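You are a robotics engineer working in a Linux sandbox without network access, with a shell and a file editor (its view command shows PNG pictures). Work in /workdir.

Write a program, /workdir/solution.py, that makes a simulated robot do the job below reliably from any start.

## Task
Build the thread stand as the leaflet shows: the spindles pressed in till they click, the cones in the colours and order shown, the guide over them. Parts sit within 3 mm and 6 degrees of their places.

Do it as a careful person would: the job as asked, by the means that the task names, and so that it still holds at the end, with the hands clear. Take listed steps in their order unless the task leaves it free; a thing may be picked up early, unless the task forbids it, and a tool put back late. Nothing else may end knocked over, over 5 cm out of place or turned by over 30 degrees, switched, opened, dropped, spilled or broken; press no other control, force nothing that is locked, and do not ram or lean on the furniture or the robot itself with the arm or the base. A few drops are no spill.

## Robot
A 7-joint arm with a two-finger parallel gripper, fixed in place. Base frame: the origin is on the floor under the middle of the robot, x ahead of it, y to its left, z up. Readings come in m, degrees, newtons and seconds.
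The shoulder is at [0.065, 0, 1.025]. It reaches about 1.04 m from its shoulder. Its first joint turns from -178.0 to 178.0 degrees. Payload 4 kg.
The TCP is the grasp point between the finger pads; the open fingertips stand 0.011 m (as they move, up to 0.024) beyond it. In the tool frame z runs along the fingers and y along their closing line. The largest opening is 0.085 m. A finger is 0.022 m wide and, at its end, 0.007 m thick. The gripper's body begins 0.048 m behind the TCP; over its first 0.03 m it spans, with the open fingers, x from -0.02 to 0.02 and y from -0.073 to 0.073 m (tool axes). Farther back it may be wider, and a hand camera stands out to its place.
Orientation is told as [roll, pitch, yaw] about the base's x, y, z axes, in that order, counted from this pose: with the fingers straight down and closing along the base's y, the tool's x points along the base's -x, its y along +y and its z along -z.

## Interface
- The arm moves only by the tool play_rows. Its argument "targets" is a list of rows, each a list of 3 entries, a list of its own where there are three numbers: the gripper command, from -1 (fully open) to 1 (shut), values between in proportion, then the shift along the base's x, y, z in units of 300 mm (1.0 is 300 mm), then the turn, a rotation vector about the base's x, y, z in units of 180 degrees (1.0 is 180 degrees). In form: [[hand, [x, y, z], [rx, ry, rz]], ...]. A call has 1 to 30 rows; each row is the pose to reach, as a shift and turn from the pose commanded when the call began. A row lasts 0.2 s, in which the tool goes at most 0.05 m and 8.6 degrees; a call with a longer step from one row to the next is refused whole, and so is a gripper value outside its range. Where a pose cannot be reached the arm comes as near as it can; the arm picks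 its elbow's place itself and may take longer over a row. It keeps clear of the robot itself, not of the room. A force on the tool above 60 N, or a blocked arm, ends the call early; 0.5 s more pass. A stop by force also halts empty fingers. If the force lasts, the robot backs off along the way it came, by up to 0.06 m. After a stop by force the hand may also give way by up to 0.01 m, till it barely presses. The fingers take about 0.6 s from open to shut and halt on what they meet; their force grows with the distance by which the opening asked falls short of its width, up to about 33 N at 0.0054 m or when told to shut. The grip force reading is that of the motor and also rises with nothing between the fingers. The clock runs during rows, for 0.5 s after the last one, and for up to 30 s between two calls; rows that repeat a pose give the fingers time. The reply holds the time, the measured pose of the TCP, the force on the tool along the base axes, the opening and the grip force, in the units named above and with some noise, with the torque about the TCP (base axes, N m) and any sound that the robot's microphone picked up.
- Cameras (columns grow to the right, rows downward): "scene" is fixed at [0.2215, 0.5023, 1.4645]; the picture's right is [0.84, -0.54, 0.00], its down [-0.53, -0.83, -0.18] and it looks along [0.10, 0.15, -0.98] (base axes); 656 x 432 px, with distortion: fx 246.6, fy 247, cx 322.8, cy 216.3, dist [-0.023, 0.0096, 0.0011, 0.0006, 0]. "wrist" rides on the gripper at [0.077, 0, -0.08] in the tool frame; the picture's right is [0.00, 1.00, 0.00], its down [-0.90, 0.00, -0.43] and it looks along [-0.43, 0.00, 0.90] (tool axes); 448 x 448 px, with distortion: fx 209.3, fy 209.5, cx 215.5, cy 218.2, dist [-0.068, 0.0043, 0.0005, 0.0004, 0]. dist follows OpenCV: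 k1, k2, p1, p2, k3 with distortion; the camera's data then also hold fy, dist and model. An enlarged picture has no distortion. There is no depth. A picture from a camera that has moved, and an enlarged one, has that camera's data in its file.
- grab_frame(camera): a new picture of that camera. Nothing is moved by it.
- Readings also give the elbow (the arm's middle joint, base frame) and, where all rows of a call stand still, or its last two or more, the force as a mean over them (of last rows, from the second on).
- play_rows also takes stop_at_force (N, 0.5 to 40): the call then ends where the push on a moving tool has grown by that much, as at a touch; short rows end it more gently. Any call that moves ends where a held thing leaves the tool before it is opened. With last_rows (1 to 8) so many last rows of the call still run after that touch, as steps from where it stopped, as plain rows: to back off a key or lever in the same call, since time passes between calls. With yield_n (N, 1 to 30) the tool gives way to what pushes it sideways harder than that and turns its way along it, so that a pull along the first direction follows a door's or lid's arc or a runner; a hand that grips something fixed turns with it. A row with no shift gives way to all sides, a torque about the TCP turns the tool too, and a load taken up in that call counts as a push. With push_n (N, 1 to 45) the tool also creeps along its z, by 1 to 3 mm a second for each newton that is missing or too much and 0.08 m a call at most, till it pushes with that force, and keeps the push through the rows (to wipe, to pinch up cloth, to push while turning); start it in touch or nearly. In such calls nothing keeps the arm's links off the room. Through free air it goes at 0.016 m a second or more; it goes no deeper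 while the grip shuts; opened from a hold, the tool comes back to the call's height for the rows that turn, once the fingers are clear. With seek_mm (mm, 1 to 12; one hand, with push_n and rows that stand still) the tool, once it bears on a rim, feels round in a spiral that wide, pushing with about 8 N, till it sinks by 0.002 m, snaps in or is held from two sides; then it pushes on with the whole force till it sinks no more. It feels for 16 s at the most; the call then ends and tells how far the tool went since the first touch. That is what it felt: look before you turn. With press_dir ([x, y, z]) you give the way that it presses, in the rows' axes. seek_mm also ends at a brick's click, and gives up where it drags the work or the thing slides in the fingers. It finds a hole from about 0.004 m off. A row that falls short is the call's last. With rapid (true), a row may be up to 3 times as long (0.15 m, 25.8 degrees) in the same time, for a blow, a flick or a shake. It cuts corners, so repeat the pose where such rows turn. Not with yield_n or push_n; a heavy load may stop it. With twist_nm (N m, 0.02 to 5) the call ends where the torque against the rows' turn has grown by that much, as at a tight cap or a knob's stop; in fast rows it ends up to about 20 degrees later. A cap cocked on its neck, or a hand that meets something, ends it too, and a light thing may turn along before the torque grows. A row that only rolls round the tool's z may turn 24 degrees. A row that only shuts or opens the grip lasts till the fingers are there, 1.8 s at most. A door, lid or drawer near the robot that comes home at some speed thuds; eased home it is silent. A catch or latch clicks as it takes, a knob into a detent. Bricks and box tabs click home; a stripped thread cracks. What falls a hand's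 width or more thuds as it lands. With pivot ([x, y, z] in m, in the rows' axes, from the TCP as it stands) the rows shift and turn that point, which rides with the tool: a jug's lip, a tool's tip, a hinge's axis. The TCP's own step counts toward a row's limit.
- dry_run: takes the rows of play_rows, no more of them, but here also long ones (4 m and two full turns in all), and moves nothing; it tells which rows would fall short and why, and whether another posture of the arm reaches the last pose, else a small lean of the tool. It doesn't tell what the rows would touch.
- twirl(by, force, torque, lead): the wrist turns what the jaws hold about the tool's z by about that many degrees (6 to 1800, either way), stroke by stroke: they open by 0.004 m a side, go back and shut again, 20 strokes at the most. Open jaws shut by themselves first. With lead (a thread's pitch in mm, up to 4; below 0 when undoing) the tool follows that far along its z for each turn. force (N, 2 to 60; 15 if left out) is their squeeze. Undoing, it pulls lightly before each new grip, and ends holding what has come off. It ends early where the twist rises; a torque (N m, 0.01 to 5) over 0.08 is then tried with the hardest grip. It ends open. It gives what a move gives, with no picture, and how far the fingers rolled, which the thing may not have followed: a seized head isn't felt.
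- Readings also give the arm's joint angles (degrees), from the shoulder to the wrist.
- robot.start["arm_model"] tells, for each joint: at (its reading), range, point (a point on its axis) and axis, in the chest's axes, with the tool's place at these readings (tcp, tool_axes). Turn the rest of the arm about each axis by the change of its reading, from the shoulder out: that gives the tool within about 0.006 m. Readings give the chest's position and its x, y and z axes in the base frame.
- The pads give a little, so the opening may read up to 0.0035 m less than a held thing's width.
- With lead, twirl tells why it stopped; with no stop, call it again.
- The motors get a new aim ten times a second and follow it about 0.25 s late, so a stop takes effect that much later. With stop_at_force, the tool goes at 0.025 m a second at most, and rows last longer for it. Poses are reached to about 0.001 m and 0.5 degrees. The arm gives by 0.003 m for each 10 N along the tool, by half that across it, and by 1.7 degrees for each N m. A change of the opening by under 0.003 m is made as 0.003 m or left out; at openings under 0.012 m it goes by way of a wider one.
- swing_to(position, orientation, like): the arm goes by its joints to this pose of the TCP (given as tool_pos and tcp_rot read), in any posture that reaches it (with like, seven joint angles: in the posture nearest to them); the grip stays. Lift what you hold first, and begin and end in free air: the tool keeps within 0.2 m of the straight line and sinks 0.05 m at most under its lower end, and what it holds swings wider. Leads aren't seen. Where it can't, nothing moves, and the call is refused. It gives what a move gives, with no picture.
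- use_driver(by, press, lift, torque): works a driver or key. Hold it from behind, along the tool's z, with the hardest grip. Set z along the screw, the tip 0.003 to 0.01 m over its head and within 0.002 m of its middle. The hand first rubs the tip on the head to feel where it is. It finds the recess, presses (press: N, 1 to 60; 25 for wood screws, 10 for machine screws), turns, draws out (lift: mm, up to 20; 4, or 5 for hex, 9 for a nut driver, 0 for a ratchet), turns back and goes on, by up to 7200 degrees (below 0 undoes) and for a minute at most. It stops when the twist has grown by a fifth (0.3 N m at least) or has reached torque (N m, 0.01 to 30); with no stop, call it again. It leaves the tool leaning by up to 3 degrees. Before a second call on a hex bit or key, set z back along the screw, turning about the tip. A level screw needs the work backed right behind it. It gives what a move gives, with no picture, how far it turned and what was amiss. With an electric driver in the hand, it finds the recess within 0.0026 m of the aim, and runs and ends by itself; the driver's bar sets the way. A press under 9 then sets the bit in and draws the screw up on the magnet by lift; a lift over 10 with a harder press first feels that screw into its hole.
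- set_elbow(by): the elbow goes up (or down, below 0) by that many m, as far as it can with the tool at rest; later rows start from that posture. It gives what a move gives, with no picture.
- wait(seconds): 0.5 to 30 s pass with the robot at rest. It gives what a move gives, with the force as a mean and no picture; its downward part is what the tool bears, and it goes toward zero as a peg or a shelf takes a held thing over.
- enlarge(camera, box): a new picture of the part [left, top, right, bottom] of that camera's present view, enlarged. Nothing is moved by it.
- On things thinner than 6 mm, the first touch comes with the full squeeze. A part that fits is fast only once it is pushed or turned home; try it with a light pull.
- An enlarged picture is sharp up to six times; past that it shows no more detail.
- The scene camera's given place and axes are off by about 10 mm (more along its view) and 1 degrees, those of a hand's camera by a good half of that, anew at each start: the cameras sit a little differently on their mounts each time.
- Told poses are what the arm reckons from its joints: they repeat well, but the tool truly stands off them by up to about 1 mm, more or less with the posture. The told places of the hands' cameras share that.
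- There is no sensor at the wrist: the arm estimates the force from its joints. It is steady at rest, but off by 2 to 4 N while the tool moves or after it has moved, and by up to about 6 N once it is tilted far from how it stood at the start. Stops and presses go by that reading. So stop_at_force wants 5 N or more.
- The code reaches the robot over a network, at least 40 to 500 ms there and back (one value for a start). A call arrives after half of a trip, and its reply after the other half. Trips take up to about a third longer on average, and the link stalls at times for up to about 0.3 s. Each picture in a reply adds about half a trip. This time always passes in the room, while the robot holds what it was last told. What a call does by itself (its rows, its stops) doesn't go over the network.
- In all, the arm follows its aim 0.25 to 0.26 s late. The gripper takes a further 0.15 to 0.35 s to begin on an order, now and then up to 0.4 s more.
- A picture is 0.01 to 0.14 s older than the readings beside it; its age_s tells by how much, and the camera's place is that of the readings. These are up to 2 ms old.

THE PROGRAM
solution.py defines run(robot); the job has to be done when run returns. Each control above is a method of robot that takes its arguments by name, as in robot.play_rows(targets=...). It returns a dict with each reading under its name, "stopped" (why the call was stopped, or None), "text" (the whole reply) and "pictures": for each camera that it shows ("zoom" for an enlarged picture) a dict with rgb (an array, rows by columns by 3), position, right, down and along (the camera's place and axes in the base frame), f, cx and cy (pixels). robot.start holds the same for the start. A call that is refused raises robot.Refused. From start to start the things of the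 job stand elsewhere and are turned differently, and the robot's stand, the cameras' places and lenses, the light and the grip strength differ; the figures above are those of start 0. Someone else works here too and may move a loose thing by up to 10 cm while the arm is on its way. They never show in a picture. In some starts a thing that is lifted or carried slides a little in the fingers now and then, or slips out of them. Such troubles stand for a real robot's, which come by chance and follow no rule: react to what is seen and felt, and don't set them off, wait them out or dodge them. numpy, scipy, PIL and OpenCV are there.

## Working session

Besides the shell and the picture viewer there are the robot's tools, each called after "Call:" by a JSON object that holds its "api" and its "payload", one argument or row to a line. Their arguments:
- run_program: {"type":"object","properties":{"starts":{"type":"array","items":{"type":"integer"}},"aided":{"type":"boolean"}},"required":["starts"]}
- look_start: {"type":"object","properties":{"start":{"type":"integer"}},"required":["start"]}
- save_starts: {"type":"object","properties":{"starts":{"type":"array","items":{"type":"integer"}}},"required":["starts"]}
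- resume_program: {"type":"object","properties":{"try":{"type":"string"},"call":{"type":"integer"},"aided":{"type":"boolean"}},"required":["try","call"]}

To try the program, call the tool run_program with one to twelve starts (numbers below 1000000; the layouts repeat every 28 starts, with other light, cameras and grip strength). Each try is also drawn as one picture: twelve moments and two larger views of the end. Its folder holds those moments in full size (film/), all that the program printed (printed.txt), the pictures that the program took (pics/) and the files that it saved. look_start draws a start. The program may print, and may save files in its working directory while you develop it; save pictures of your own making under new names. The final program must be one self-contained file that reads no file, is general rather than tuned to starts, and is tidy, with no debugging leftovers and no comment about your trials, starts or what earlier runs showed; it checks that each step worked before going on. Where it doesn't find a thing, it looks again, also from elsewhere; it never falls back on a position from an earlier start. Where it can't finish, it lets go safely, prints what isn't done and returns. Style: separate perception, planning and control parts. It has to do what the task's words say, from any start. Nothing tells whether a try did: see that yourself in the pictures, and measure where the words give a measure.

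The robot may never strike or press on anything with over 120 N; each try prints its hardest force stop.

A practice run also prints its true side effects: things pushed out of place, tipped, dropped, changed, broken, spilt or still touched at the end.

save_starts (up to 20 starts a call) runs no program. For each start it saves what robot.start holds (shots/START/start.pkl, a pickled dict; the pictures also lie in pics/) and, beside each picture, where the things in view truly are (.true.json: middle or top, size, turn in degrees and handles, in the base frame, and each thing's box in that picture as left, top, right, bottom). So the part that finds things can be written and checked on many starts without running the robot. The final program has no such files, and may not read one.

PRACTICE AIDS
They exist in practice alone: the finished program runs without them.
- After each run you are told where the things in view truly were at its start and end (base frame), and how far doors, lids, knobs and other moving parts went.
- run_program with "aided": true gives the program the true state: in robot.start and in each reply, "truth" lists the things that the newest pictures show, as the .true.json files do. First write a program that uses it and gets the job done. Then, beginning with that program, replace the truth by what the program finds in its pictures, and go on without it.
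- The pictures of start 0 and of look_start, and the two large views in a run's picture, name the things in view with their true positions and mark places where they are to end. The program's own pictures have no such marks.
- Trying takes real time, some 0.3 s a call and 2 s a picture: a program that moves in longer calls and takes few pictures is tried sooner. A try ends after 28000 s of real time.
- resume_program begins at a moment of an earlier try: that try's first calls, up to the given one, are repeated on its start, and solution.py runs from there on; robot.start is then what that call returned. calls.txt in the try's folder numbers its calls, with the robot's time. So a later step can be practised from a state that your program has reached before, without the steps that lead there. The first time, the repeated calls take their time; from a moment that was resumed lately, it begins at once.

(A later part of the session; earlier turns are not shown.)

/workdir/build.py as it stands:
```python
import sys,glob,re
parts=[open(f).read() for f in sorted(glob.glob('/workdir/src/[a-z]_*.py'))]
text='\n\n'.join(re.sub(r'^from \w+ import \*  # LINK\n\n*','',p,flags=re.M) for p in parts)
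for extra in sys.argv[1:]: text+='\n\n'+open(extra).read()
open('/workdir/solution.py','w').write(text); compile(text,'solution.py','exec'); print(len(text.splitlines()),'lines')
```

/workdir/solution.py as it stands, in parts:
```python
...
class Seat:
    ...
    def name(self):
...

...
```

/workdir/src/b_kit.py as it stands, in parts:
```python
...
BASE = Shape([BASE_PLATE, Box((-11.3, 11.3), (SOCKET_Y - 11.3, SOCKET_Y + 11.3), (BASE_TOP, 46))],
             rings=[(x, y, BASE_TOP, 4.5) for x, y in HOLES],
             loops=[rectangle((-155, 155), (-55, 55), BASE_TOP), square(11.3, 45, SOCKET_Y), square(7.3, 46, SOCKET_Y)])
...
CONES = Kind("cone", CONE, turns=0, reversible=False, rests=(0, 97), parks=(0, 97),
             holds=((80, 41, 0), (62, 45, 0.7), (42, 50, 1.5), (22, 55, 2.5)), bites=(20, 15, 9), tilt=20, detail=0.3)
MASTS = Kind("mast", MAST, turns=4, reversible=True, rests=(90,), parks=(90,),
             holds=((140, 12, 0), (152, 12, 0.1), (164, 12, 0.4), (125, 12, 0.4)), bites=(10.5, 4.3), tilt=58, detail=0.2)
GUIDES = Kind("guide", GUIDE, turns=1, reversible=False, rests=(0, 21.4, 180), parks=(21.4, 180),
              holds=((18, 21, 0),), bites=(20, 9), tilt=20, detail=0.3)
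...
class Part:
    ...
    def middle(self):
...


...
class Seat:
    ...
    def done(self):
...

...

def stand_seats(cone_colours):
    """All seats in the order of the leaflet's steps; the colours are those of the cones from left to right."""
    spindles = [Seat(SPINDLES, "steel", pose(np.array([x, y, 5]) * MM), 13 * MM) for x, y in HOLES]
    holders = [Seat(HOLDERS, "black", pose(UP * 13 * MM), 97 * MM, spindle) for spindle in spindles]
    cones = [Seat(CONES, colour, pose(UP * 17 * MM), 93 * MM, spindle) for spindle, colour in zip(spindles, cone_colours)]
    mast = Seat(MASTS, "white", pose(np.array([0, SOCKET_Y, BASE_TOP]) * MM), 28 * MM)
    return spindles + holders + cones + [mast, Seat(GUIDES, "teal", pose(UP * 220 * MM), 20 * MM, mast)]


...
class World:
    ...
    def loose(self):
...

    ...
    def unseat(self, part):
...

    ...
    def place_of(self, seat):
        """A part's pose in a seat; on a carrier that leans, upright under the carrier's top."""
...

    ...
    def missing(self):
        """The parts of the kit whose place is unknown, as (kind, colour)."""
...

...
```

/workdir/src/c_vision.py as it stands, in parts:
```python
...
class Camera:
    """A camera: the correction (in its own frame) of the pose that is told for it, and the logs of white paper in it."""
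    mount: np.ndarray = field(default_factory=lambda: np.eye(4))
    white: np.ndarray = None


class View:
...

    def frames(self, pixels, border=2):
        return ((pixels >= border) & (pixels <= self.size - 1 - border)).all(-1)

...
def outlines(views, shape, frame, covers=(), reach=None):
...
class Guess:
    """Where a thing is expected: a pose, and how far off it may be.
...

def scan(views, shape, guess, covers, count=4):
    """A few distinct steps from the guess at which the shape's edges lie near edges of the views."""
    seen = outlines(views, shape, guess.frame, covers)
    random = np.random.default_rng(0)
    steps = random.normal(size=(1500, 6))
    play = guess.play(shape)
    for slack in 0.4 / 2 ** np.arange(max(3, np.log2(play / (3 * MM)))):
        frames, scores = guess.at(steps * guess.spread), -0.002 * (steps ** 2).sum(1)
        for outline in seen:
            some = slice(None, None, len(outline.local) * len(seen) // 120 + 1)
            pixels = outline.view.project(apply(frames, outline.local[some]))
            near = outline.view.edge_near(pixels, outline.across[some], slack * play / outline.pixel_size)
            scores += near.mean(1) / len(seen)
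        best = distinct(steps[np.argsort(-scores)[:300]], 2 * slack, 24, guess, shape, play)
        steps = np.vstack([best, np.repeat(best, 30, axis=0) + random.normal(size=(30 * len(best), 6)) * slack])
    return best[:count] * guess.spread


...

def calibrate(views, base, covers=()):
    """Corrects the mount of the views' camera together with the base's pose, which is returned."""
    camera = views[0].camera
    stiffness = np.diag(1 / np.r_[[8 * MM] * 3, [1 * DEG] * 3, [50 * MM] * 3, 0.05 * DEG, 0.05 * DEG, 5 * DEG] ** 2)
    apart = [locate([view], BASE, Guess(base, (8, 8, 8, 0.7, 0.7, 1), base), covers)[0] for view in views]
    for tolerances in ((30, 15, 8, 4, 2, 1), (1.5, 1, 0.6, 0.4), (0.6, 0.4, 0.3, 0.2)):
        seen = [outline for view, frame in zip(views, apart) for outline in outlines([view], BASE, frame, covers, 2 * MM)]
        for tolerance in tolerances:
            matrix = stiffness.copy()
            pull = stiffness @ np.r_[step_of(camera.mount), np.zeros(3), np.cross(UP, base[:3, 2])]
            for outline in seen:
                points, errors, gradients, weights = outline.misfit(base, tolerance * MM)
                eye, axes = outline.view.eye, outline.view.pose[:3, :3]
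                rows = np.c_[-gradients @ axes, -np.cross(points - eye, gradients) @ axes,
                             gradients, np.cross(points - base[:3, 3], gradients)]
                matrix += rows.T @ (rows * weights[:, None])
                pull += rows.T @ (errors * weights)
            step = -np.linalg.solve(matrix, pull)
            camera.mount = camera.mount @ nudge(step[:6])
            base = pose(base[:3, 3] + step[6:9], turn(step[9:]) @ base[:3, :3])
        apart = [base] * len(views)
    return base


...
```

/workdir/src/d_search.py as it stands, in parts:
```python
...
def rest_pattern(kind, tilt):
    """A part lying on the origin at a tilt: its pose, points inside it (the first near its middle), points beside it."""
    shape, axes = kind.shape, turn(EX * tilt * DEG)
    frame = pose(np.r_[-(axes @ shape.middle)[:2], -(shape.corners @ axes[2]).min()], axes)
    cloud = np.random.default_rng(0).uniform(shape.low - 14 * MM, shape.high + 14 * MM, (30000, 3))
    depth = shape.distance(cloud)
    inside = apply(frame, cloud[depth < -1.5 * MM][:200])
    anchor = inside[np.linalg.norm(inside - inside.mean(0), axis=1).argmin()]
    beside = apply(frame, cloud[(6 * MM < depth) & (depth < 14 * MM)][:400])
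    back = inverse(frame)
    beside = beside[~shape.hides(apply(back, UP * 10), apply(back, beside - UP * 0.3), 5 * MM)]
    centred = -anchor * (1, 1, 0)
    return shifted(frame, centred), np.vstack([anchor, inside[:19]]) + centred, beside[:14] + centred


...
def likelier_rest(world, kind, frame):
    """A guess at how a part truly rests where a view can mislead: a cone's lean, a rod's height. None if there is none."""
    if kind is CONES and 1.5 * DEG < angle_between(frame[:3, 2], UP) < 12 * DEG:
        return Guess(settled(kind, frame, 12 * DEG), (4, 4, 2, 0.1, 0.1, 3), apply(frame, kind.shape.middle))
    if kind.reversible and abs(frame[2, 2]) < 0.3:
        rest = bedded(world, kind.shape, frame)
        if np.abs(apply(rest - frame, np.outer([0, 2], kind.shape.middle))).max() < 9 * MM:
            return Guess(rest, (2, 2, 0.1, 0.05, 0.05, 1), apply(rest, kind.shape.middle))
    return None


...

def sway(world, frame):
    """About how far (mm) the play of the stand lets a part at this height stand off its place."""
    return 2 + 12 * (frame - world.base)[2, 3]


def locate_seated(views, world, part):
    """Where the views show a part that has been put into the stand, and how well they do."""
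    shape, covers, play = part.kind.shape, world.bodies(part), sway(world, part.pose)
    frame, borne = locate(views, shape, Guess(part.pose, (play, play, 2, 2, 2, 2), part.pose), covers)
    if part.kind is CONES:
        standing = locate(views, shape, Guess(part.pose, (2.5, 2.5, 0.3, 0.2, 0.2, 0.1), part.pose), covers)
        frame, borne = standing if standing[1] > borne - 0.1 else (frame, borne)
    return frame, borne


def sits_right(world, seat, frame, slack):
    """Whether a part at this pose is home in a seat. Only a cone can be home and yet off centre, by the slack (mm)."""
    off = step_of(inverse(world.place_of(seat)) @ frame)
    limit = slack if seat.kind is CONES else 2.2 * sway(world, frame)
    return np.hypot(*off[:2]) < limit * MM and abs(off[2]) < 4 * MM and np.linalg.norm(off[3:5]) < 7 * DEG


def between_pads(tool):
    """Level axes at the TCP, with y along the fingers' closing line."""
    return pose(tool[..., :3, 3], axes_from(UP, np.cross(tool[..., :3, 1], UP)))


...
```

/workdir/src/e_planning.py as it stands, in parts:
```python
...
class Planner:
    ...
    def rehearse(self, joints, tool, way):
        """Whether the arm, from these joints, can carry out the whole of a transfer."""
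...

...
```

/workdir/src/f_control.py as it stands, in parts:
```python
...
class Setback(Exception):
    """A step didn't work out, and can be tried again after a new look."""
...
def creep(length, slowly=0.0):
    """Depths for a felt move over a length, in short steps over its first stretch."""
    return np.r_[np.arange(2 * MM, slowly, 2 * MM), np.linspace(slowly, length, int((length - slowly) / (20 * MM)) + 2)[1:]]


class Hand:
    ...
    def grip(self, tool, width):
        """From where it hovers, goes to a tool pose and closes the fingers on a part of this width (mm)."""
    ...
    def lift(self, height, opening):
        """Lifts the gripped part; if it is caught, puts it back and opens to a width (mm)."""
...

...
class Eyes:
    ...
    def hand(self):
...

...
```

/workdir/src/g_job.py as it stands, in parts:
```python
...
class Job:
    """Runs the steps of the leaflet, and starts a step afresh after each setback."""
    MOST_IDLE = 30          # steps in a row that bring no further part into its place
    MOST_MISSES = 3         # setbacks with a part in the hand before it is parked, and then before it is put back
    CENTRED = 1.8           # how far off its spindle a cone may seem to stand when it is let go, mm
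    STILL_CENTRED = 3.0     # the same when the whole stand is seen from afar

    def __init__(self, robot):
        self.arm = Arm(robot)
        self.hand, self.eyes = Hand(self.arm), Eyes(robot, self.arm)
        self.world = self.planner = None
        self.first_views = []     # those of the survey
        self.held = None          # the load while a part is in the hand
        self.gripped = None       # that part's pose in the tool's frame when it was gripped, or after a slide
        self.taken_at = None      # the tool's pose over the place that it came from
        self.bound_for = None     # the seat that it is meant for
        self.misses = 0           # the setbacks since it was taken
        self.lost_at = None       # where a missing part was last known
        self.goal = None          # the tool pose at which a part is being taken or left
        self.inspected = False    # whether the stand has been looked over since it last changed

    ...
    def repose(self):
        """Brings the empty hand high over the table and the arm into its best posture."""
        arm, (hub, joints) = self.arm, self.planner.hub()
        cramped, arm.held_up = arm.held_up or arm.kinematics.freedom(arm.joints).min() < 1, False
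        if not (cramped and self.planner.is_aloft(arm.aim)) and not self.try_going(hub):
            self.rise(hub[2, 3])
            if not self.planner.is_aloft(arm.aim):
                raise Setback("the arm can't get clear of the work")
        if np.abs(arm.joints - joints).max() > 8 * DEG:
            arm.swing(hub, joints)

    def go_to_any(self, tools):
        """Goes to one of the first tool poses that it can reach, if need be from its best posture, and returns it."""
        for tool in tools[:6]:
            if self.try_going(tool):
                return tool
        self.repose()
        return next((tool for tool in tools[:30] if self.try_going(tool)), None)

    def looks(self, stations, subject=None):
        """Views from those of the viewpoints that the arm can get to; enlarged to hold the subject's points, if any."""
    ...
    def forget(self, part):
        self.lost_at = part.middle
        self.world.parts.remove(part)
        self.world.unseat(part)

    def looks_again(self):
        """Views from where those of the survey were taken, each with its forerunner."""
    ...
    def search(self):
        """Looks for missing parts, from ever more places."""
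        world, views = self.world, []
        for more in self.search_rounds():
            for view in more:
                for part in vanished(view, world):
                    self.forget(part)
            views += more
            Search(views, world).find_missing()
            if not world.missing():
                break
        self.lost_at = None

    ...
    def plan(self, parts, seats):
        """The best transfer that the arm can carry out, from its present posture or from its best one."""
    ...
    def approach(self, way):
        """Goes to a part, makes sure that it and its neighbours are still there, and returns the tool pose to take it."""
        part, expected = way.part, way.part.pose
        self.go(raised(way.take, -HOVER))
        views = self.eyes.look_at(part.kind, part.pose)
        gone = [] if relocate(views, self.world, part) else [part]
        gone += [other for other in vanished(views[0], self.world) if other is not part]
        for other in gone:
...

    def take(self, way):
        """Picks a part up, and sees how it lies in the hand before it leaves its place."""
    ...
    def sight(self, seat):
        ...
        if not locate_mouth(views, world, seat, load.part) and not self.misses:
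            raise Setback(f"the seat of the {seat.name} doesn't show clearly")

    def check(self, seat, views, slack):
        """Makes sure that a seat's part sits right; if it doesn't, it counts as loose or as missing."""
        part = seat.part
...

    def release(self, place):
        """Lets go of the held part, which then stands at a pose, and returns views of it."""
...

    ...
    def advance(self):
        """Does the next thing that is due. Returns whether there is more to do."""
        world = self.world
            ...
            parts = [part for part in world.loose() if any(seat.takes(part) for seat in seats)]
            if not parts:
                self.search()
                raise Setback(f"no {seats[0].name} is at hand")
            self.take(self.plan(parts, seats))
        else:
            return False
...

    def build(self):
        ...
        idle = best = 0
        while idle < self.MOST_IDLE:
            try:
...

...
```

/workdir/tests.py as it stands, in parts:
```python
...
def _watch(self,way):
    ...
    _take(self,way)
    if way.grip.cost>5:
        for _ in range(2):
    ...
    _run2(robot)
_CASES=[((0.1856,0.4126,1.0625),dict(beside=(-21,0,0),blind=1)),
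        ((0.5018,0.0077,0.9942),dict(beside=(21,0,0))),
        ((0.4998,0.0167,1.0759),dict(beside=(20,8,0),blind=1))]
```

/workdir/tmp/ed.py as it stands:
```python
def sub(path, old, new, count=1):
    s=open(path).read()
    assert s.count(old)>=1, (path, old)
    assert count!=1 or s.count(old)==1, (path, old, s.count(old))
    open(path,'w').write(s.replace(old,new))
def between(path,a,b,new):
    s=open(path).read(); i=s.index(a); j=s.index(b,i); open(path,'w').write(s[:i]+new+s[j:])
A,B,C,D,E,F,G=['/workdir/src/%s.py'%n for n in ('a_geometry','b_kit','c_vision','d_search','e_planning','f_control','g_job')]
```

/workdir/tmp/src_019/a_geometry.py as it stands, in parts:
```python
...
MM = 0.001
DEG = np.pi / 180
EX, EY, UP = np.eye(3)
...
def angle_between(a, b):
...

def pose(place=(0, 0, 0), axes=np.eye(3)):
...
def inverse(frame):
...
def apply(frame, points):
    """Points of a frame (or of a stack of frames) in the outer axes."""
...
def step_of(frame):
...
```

```bash
cd /workdir/tmp && cat > e_next2.py <<'EOF'
from ed import *
sub(G,'max() > 8 * DEG:','max() > 4 * DEG:')
sub(G,'''                self.repose()
                return way
''','''                self.repose()
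                if self.planner.rehearse(self.arm.joints, self.arm.aim, way):
                    return way
''')
between(G,'    def check(self','    def release(','''    def judge(self, seat, frame, slack):
        """Makes sure that a seat's part, seen at a pose, sits right; if it doesn't, it counts as loose."""
        if not sits_right(self.world, seat, frame, slack + 0.4 * seat.amiss):
            seat.part.pose, seat.amiss = frame, seat.amiss + 1
            self.world.unseat(seat.part)
            raise Setback(f"the {seat.name} doesn't sit right")

    def check(self, seat, views, slack):
        """Makes sure that the views show a seat's part in its place; if they don't show it, it counts as missing."""
        frame, borne = locate_seated(views, self.world, seat.part)
        if borne < 0.5:
            self.forget(seat.part)
            raise Setback(f"the {seat.name} isn't in its seat")
        self.judge(seat, frame, slack)
        if seat.kind is MASTS:
            seat.part.pose = frame

''')
sub(G,'''doesn't show clearly")
''','''doesn't show clearly")
        if seat.kind is GUIDES:
            self.judge(seat.carrier, seat.carrier.part.pose, self.CENTRED)
''')
between(D,'def sway(','def locate_seated(','''def sway(world, point):
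    """About how far (mm) the play of the stand lets a point at this height stand off its place."""
    return 2 + 12 * (point[2] - world.base[2, 3])


''')
sub(D,'sway(world, part.pose)','sway(world, part.pose[:3, 3])')
between(D,'    off = step_of(inverse(world.place_of(seat)) @ frame)','def between_pads','''    place, middle = apply(np.array([world.place_of(seat), frame]), seat.kind.shape.middle[None])[:, 0]
    off, limit = (middle - place) / MM, slack if seat.kind is CONES else 2.1 * sway(world, middle)
    return np.hypot(*off[:2]) < limit and abs(off[2]) < 4 and angle_between(frame[:3, 2], UP) < 7 * DEG


''')
sub(D,'''"""A guess at how a part truly rests where a view can mislead: a cone's lean, a rod's height. None if there is none."""
    if kind is CONES and''','''"""A guess at how a part truly rests where a view can mislead, as to its lean or a rod's height; else None."""
    if kind in (CONES, MASTS) and''')
sub(G,'''            if not parts:
                self.search()
                raise Setback(f"no {seats[0].name} is at hand")
            self.take(self.plan(parts, seats))
''','''            if parts:
                self.take(self.plan(parts, seats))
            else:
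                self.search()
''')
sub(G,'''        world, views = self.world, []
        for more''','''        world, views = self.world, []
        self.searches += 1
        for more''')
sub(G,'''        self.world.unseat(part)
        self.hand.lift(''','''        self.world.unseat(part)
        self.searches = 0
        self.hand.lift(''')
sub(G,"while idle < self.MOST_IDLE:","while idle < self.MOST_IDLE and self.searches <= self.MOST_SEARCHES:")
sub(G,'''    MOST_MISSES = 3 ''','''    MOST_SEARCHES = 5       # searches in a row after which no part is taken
    MOST_MISSES = 3 ''')
sub(G,'''        self.lost_at = None       # where''','''        self.searches = 0         # the searches since then
        self.lost_at = None       # where''')
EOF
python3 e_next2.py; cd ..; grep -n "def apply" -A8 src/a_geometry.py; sed -n 1,40p src/a_geometry.py
```

```text
55:def apply(frame, points):
56-    """Points of a frame (or of a stack of frames) in the outer axes."""
57-    points = np.asarray(points, float)
58-    if points.ndim == 1:
59-        return frame[..., :3, :3] @ points + frame[..., :3, 3]
60-    return points @ np.swapaxes(frame[..., :3, :3], -1, -2) + frame[..., None, :3, 3]
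61-
62-
63-def shifted(frame, by):
"""Builds the thread stand of the leaflet: spindles, cone holders, cones, mast and guide.

The file has five parts: geometry and the shapes of the kit, perception, planning, control, and the job.
Lengths are in metres and poses are 4 x 4 matrices in the robot's base frame unless a name says otherwise.
"""
import copy
import itertools
from collections import Counter
from dataclasses import dataclass, field
from functools import cached_property, lru_cache

import cv2
import numpy as np
from scipy.spatial.transform import Rotation

# ======================================================================================================
# Geometry
# ======================================================================================================

MM = 0.001
DEG = np.pi / 180
EX, EY, UP = np.eye(3)


def unit(v):
    return v / np.maximum(np.linalg.norm(v, axis=-1, keepdims=True), 1e-12)


def turn(rotvec):
    rotvec = np.array(rotvec, float)
    return Rotation.from_rotvec(rotvec.reshape(-1, 3)).as_matrix().reshape(rotvec.shape + (3,))


def turn_between(a, b):
    """Rotation vector, in base axes, that takes the orientation of pose a to that of pose b."""
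    return Rotation.from_matrix(b[..., :3, :3] @ np.swapaxes(a[..., :3, :3], -1, -2)).as_rotvec()


def angle_between(a, b):
    return np.arccos(np.clip(np.sum(unit(a) * unit(b), axis=-1), -1, 1))
```

```bash
cd /workdir/tmp && cat > e_next3.py <<'EOF'
from ed import *
sub(D,"apply(np.array([world.place_of(seat), frame]), seat.kind.shape.middle[None])[:, 0]","apply(np.array([world.place_of(seat), frame]), seat.kind.shape.middle)")
sub(G,"while idle < self.MOST_IDLE and self.searches <= self.MOST_SEARCHES:","while idle < self.MOST_IDLE:")
sub(G,'''            else:
                self.search()
''','''            elif self.searches < self.MOST_SEARCHES:
                self.search()
            else:
                return False
''')
sub(G,'Returns whether there is more to do.','Returns whether there is more that can be done.')
sub(G,'''        self.searches = 0         # the searches since then
''','''        self.searches = 0         # the searches since a part was last taken
''')
sub(G,"# searches in a row after which no part is taken","# searches in a row for a part that is due")
EOF
python3 e_next3.py; cd ..; python3 build.py harness.py tests.py; grep -n "TEST beside" runs/023_start[345]/notes.txt; sed -n 295,303p runs/023_start4/calls.txt | cut -c1-120
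```

```text
2424 lines
runs/023_start3/notes.txt:268: 295 TEST beside
runs/023_start4/notes.txt:277: 304 TEST beside
runs/023_start5/notes.txt:277: 301 TEST beside
295 568.0 s play_rows
296 569.1 s play_rows
297 569.3 s grab_frame
298 569.6 s enlarge
299 571.8 s play_rows
300 572.0 s enlarge
301 573.2 s play_rows
302 573.4 s enlarge
303 573.7 s grab_frame
```

```bash
cd /workdir && python3 build.py >/dev/null && cp solution.py tmp/final_check.py && python3 build.py harness.py tests.py && awk 'length>120{print FILENAME": "FNR": "length}' src/*.py; python3 -m pyflakes tmp/final_check.py 2>&1 | head; python3 - <<'EOF'
import ast,re,collections
s=open('/workdir/tmp/final_check.py').read(); t=ast.parse(s)
names=collections.Counter(re.findall(r'[A-Za-z_][A-Za-z_0-9]*',re.sub(r'""".*?"""|#[^\n]*','',s,flags=re.S)))
defs=set()
for n in ast.walk(t):
    if isinstance(n,(ast.FunctionDef,ast.ClassDef)): defs.add(n.name)
    if isinstance(n,ast.Name) and isinstance(n.ctx,ast.Store): defs.add(n.id)
    if isinstance(n,ast.Attribute) and isinstance(n.ctx,ast.Store): defs.add(n.attr)
    if isinstance(n,ast.arg): defs.add(n.arg)
    if isinstance(n,ast.alias): defs.add(n.asname or n.name)
print('used once:',[d for d in defs if names[d]<2])
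# unused locals / args
for f in ast.walk(t):
    if isinstance(f,ast.FunctionDef):
        st={n.id for n in ast.walk(f) if isinstance(n,ast.Name) and isinstance(n.ctx,ast.Store)}|{a.arg for a in f.args.args}
        ld={n.id for n in ast.walk(f) if isinstance(n,ast.Name) and isinstance(n.ctx,ast.Load)}
        u=st-ld-{'_','self'}
        if u: print(f.name,u)
# default params never overridden
calls=collections.defaultdict(list)
for n in ast.walk(t):
    if isinstance(n,ast.Call):
        nm=n.func.id if isinstance(n.func,ast.Name) else getattr(n.func,'attr',None); calls[nm].append(n)
for f in ast.walk(t):
    if isinstance(f,ast.FunctionDef) and f.args.defaults and not f.name.startswith('__'):
        a=[x.arg for x in f.args.args if x.arg!='self']; k=len(a)-len(f.args.defaults)
        for i in range(k,len(a)):
            if not any(len(c.args)>i or any(kw.arg==a[i] for kw in c.keywords) for c in calls[f.name]): print('never given',f.name,a[i])
EOF
sed -n 40,241p src/a_geometry.py
```

```text
2424 lines
src/b_kit.py: 106: 122
src/b_kit.py: 157: 122
src/c_vision.py: 10: 121
src/c_vision.py: 284: 122
src/d_search.py: 76: 121
src/f_control.py: 123: 124
src/g_job.py: 197: 122
python3.13: No module named pyflakes
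used once: ['run', '_eye']
lines {'_eye'}
never given scan count
never given calibrate covers
never given frames border
    return np.arccos(np.clip(np.sum(unit(a) * unit(b), axis=-1), -1, 1))


def pose(place=(0, 0, 0), axes=np.eye(3)):
    place, axes = np.asarray(place, float), np.asarray(axes, float)
    out = np.zeros(np.broadcast_shapes(place.shape[:-1], axes.shape[:-2]) + (4, 4))
    out[..., :3, :3], out[..., :3, 3], out[..., 3, 3] = axes, place, 1
    return out


def inverse(frame):
    back = np.swapaxes(frame[..., :3, :3], -1, -2)
    return pose(-(back @ frame[..., :3, 3:])[..., 0], back)


def apply(frame, points):
    """Points of a frame (or of a stack of frames) in the outer axes."""
    points = np.asarray(points, float)
    if points.ndim == 1:
        return frame[..., :3, :3] @ points + frame[..., :3, 3]
    return points @ np.swapaxes(frame[..., :3, :3], -1, -2) + frame[..., None, :3, 3]


def shifted(frame, by):
    return pose(frame[..., :3, 3] + by, frame[..., :3, :3])


def raised(frame, by):
    """The frame moved along its own z."""
    return shifted(frame, by * frame[..., :3, 2])


def nudge(step):
    """Pose of a small step: three shifts, then a rotation vector."""
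    return pose(step[..., :3], turn(step[..., 3:]))


def step_of(frame):
    return np.r_[frame[:3, 3], Rotation.from_matrix(frame[:3, :3]).as_rotvec()]


def axes_from(z, x_hint):
    """Right-handed axes with the given z, and x as near to the hint as can be."""
    z = unit(np.asarray(z, float))
    y = unit(np.cross(z, x_hint))
    return np.stack([np.cross(y, z), y, np.broadcast_to(z, y.shape)], axis=-1)


def heading(angle):
    return np.stack([np.cos(angle), np.sin(angle), np.zeros_like(angle)], axis=-1)


def turn_about_z(angle):
    return pose(axes=turn(np.multiply.outer(angle, UP)))


class Box:
    """Convex piece given by its limits along x, y and z of a frame, in millimetres."""

    def __init__(self, xs, ys, zs, frame=np.eye(4)):
        low, high = np.array([xs, ys, zs], float).T * MM
        self.half = (high - low) / 2
        self.centre, self.axes = apply(frame, (low + high) / 2), frame[:3, :3]
        self.corners = apply(frame, list(itertools.product(*zip(low, high))))
        normals = np.vstack([self.axes.T, -self.axes.T])
        self.planes = np.c_[normals, -np.tile(self.half, 2) - normals @ self.centre]

    def lines(self, _eye):
        return [(self.corners[i], self.corners[i | bit]) for i in range(8) for bit in (1, 2, 4) if not i & bit]

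    def distance(self, points):
        return outside(np.abs((points - self.centre) @ self.axes) - self.half)

    def balls(self):
        radius = self.half.min()
        rows = [np.linspace(-h + radius, h - radius, int(np.ceil(h / radius - 0.3))) for h in self.half]
        centres = np.array(list(itertools.product(*rows))) @ self.axes.T + self.centre
        return np.vstack([np.c_[centres, np.full(len(centres), radius)], np.c_[self.corners, np.zeros(8)]])


class Frustum:
    """Convex piece of revolution about z, from (height, radius) to (height, radius), in millimetres."""

    def __init__(self, foot, head):
        (self.z0, self.r0), (self.z1, self.r1) = np.array([foot, head], float) * MM
        self.slope = (self.r1 - self.r0) / (self.z1 - self.z0)
        around = heading(np.arange(20) * np.pi / 10)
        self.corners = np.vstack([around * self.r0 + UP * self.z0, around * self.r1 + UP * self.z1])
        sides = np.c_[around - UP * self.slope, np.full(20, self.slope * self.z0 - self.r0)]
        self.planes = np.vstack([sides / np.hypot(1, self.slope), [0, 0, 1, -self.z1], [0, 0, -1, self.z0]])

    def radius_at(self, z):
        return self.r0 + self.slope * (z - self.z0)

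    def lines(self, eye):
        """The two straight lines of the outline as seen from the eye."""
        ratio = self.radius_at(eye[2]) / max(np.hypot(eye[0], eye[1]), 1e-9)
        if abs(ratio) >= 1:
            return []
        sides = heading(np.arctan2(eye[1], eye[0]) + np.arccos(ratio) * np.array([1, -1]))
        return [(side * self.r0 + UP * self.z0, side * self.r1 + UP * self.z1) for side in sides]

    def distance(self, points):
        z = points[..., 2]
        side = np.hypot(points[..., 0], points[..., 1]) - self.radius_at(np.clip(z, self.z0, self.z1))
        return outside(np.stack([side / np.hypot(1, self.slope), np.maximum(self.z0 - z, z - self.z1)], axis=-1))

    def balls(self):
        low, high = self.z0 + self.r0, self.z1 - self.r1
        z = np.linspace(low, high, int((high - low) / self.r1) + 2) if high > low else np.r_[self.z0 + self.z1] / 2
        core = z[:, None] * UP
        rims = self.corners[::2] if self.r0 > 5 * MM else self.corners[::5]
        return np.vstack([np.c_[core, -self.distance(core)], np.c_[rims, np.zeros(len(rims))]])


def outside(excess):
    """Signed distance from the amounts by which points exceed limits that are square to each other."""
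    return np.linalg.norm(np.maximum(excess, 0), axis=-1) + np.minimum(excess.max(-1), 0)


class Shape:
    """A union of convex pieces, with the edges by which it is recognised.

    outlined: pieces whose straight edges count; rings: circles about z (x, y, z, radius, in mm);
    loops: closed chains of straight edges (mm).
    """
    SAMPLES = 36

    def __init__(self, pieces, outlined=(), rings=(), loops=()):
        self.pieces, self.outlined = pieces, outlined
        self.rings = np.array(rings, float).reshape(-1, 1, 4) * MM
        loops = [np.array(loop, float) * MM for loop in loops]
        self.segments = [pair for loop in loops for pair in zip(loop, np.roll(loop, -1, axis=0))]
        self.corners = np.vstack([piece.corners for piece in pieces])
        self.low, self.high = self.corners.min(0), self.corners.max(0)
        self.middle = (self.low + self.high) / 2
        self.radius = np.linalg.norm(self.corners - self.middle, axis=1).max()

    @cached_property
    def balls(self):
        """Balls (x, y, z, radius) that stand in for the shape when it is tested against others."""
        return np.vstack([piece.balls() for piece in self.pieces])

    def distance(self, points):
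        return np.min([piece.distance(points) for piece in self.pieces], axis=0)

    def travel(self, start, end):
        """The farthest that a point of the shape moves between two poses."""
        return np.linalg.norm(apply(end - start, self.corners), axis=1).max()

    def hides(self, eye, points, margin):
        """Which points lie behind the shape, grown by the margin, as seen from the eye (shape's frame)."""
        rays = (points - eye).T
        hidden = np.zeros(len(points), bool)
        for piece in self.pieces:
            gap = piece.planes[:, :3] @ eye + piece.planes[:, 3] - margin
            rate = piece.planes[:, :3] @ rays
            with np.errstate(divide="ignore", invalid="ignore"):
                at = -gap[:, None] / rate
            enter, leave = np.where(rate < 0, at, 0).max(0), np.where(rate >= 0, at, 1).min(0)
            hidden |= (0 < enter) & (enter < np.minimum(leave, 1))
        return hidden

    def edges(self, eye):
        """Points and directions along each edge (edges by samples by 3), as seen from the eye (shape's frame)."""
        ends = np.reshape(self.segments + [line for piece in self.outlined for line in piece.lines(eye)], (-1, 2, 3))
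        start, span = ends[:, :1], ends[:, 1:] - ends[:, :1]
        around = heading(np.arange(self.SAMPLES) * 2 * np.pi / self.SAMPLES)
        straight = start + span * np.linspace(0.07, 0.93, self.SAMPLES)[:, None]
        round_ = self.rings[..., :3] + self.rings[..., 3:] * around
        ways = [np.broadcast_to(unit(span), straight.shape), np.broadcast_to(np.cross(UP, around), round_.shape)]
        return np.concatenate([straight, round_]), np.concatenate(ways)


def clearance(balls, frames, bodies, enough=30 * MM):
    """For each frame, the least distance of its balls from the bodies (capped at `enough`)."""
    points = apply(frames, balls[:, :3])
    least = np.full(points.shape[:-1], enough)
    radii = np.broadcast_to(balls[:, 3], least.shape)
    flat = points.reshape(-1, 3)
    low, high, reach = flat.min(0), flat.max(0), enough + balls[:, 3].max()
    for shape, frame in bodies:
        corners = apply(frame, shape.corners)
        if (corners.min(0) > high + reach).any() or (corners.max(0) < low - reach).any():
            continue
        near = ((points > corners.min(0) - (enough + radii)[..., None])
                & (points < corners.max(0) + (enough + radii)[..., None])).all(-1)
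        if near.any():
            least[near] = np.minimum(least[near], shape.distance(apply(inverse(frame), points[near])) - radii[near])
    return least.min(-1)


def lathe(profile):
    return [Frustum(a, b) for a, b in zip(profile, profile[1:]) if b[0] > a[0]]


def rectangle(xs, ys, z):
    return [(xs[0], ys[0], z), (xs[1], ys[0], z), (xs[1], ys[1], z), (xs[0], ys[1], z)]


def square(half, z, y=0):
    return rectangle((-half, half), (y - half, y + half), z)
```

```bash
cd /workdir/tmp && cat > e_tidy.py <<'EOF'
from ed import *
sub(B,'''                holds=((140''' if False else '''             holds=((140, 12, 0), (152, 12, 0.1), (164, 12, 0.4), (125, 12, 0.4)), bites=(10.5, 4.3), tilt=58, detail=0.2)''',
'''             holds=((140, 12, 0), (152, 12, 0.1), (164, 12, 0.4), (125, 12, 0.4)),
             bites=(10.5, 4.3), tilt=58, detail=0.2)''')
sub(B,'''def stand_seats(cone_colours):
    """All seats in the order of the leaflet's steps; the colours are those of the cones from left to right."""''','''def stand_seats(colours):
    """All seats in the order of the leaflet's steps; the colours are those of the cones from left to right."""''')
sub(B,'zip(spindles, cone_colours)','zip(spindles, colours)')
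sub(C,'''"""A camera: the correction (in its own frame) of the pose that is told for it, and the logs of white paper in it."""''','''"""A camera: the correction, in its own frame, of the pose that is told for it, and the logs of white in it."""''')
sub(C,'''def calibrate(views, base, covers=()):''','''def calibrate(views, base):''')
sub(C,'''Guess(base, (8, 8, 8, 0.7, 0.7, 1), base), covers)[0]''','''Guess(base, (8, 8, 8, 0.7, 0.7, 1), base))[0]''')
sub(C,'''outlines([view], BASE, frame, covers, 2 * MM)]''','''outlines([view], BASE, frame, (), 2 * MM)]''')
sub(C,'''def frames(self, pixels, border=2):
        return ((pixels >= border) & (pixels <= self.size - 1 - border)).all(-1)''','''def frames(self, pixels):
        """Which pixels lie well inside the picture."""
        return ((pixels >= 2) & (pixels <= self.size - 3)).all(-1)''')
sub(C,'def scan(views, shape, guess, covers, count=4):','def scan(views, shape, guess, covers):')
sub(C,'return best[:count] * guess.spread','return best[:4] * guess.spread')
sub(D,'''"""A part lying on the origin at a tilt: its pose, points inside it (the first near its middle), points beside it."""''','''"""A part lying on the origin at a tilt: its pose, points in it (the first near its middle), points beside it."""''')
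sub(F,'''    return np.r_[np.arange(2 * MM, slowly, 2 * MM), np.linspace(slowly, length, int((length - slowly) / (20 * MM)) + 2)[1:]]''','''    rest = np.linspace(slowly, length, int((length - slowly) / (20 * MM)) + 2)[1:]
    return np.r_[np.arange(2 * MM, slowly, 2 * MM), rest]''')
sub(G,'''"""Goes to a part, makes sure that it and its neighbours are still there, and returns the tool pose to take it."""''','''"""Goes to a part, makes sure that it and its neighbours are there, and returns the tool pose to take it."""''')
EOF
python3 e_tidy.py; cd ..; awk 'length>120{print FILENAME": "FNR": "length}' src/*.py; python3 - <<'EOF'
s=open('/workdir/tests.py').read()
s=s[:s.index("_CASES=")]+'''_CASES=[((0.1856,0.4126,1.0625),dict(beside=(-21,0,0),blind=1)),
        ((0.5018,0.0077,0.9942),dict(beside=(21,0,0)))]
'''
s=s.replace("    if way.grip.cost>5:","    if way.grip.cost>50:")
open('/workdir/tests.py','w').write(s)
EOF
python3 build.py harness.py tests.py
```

```text
2426 lines
```

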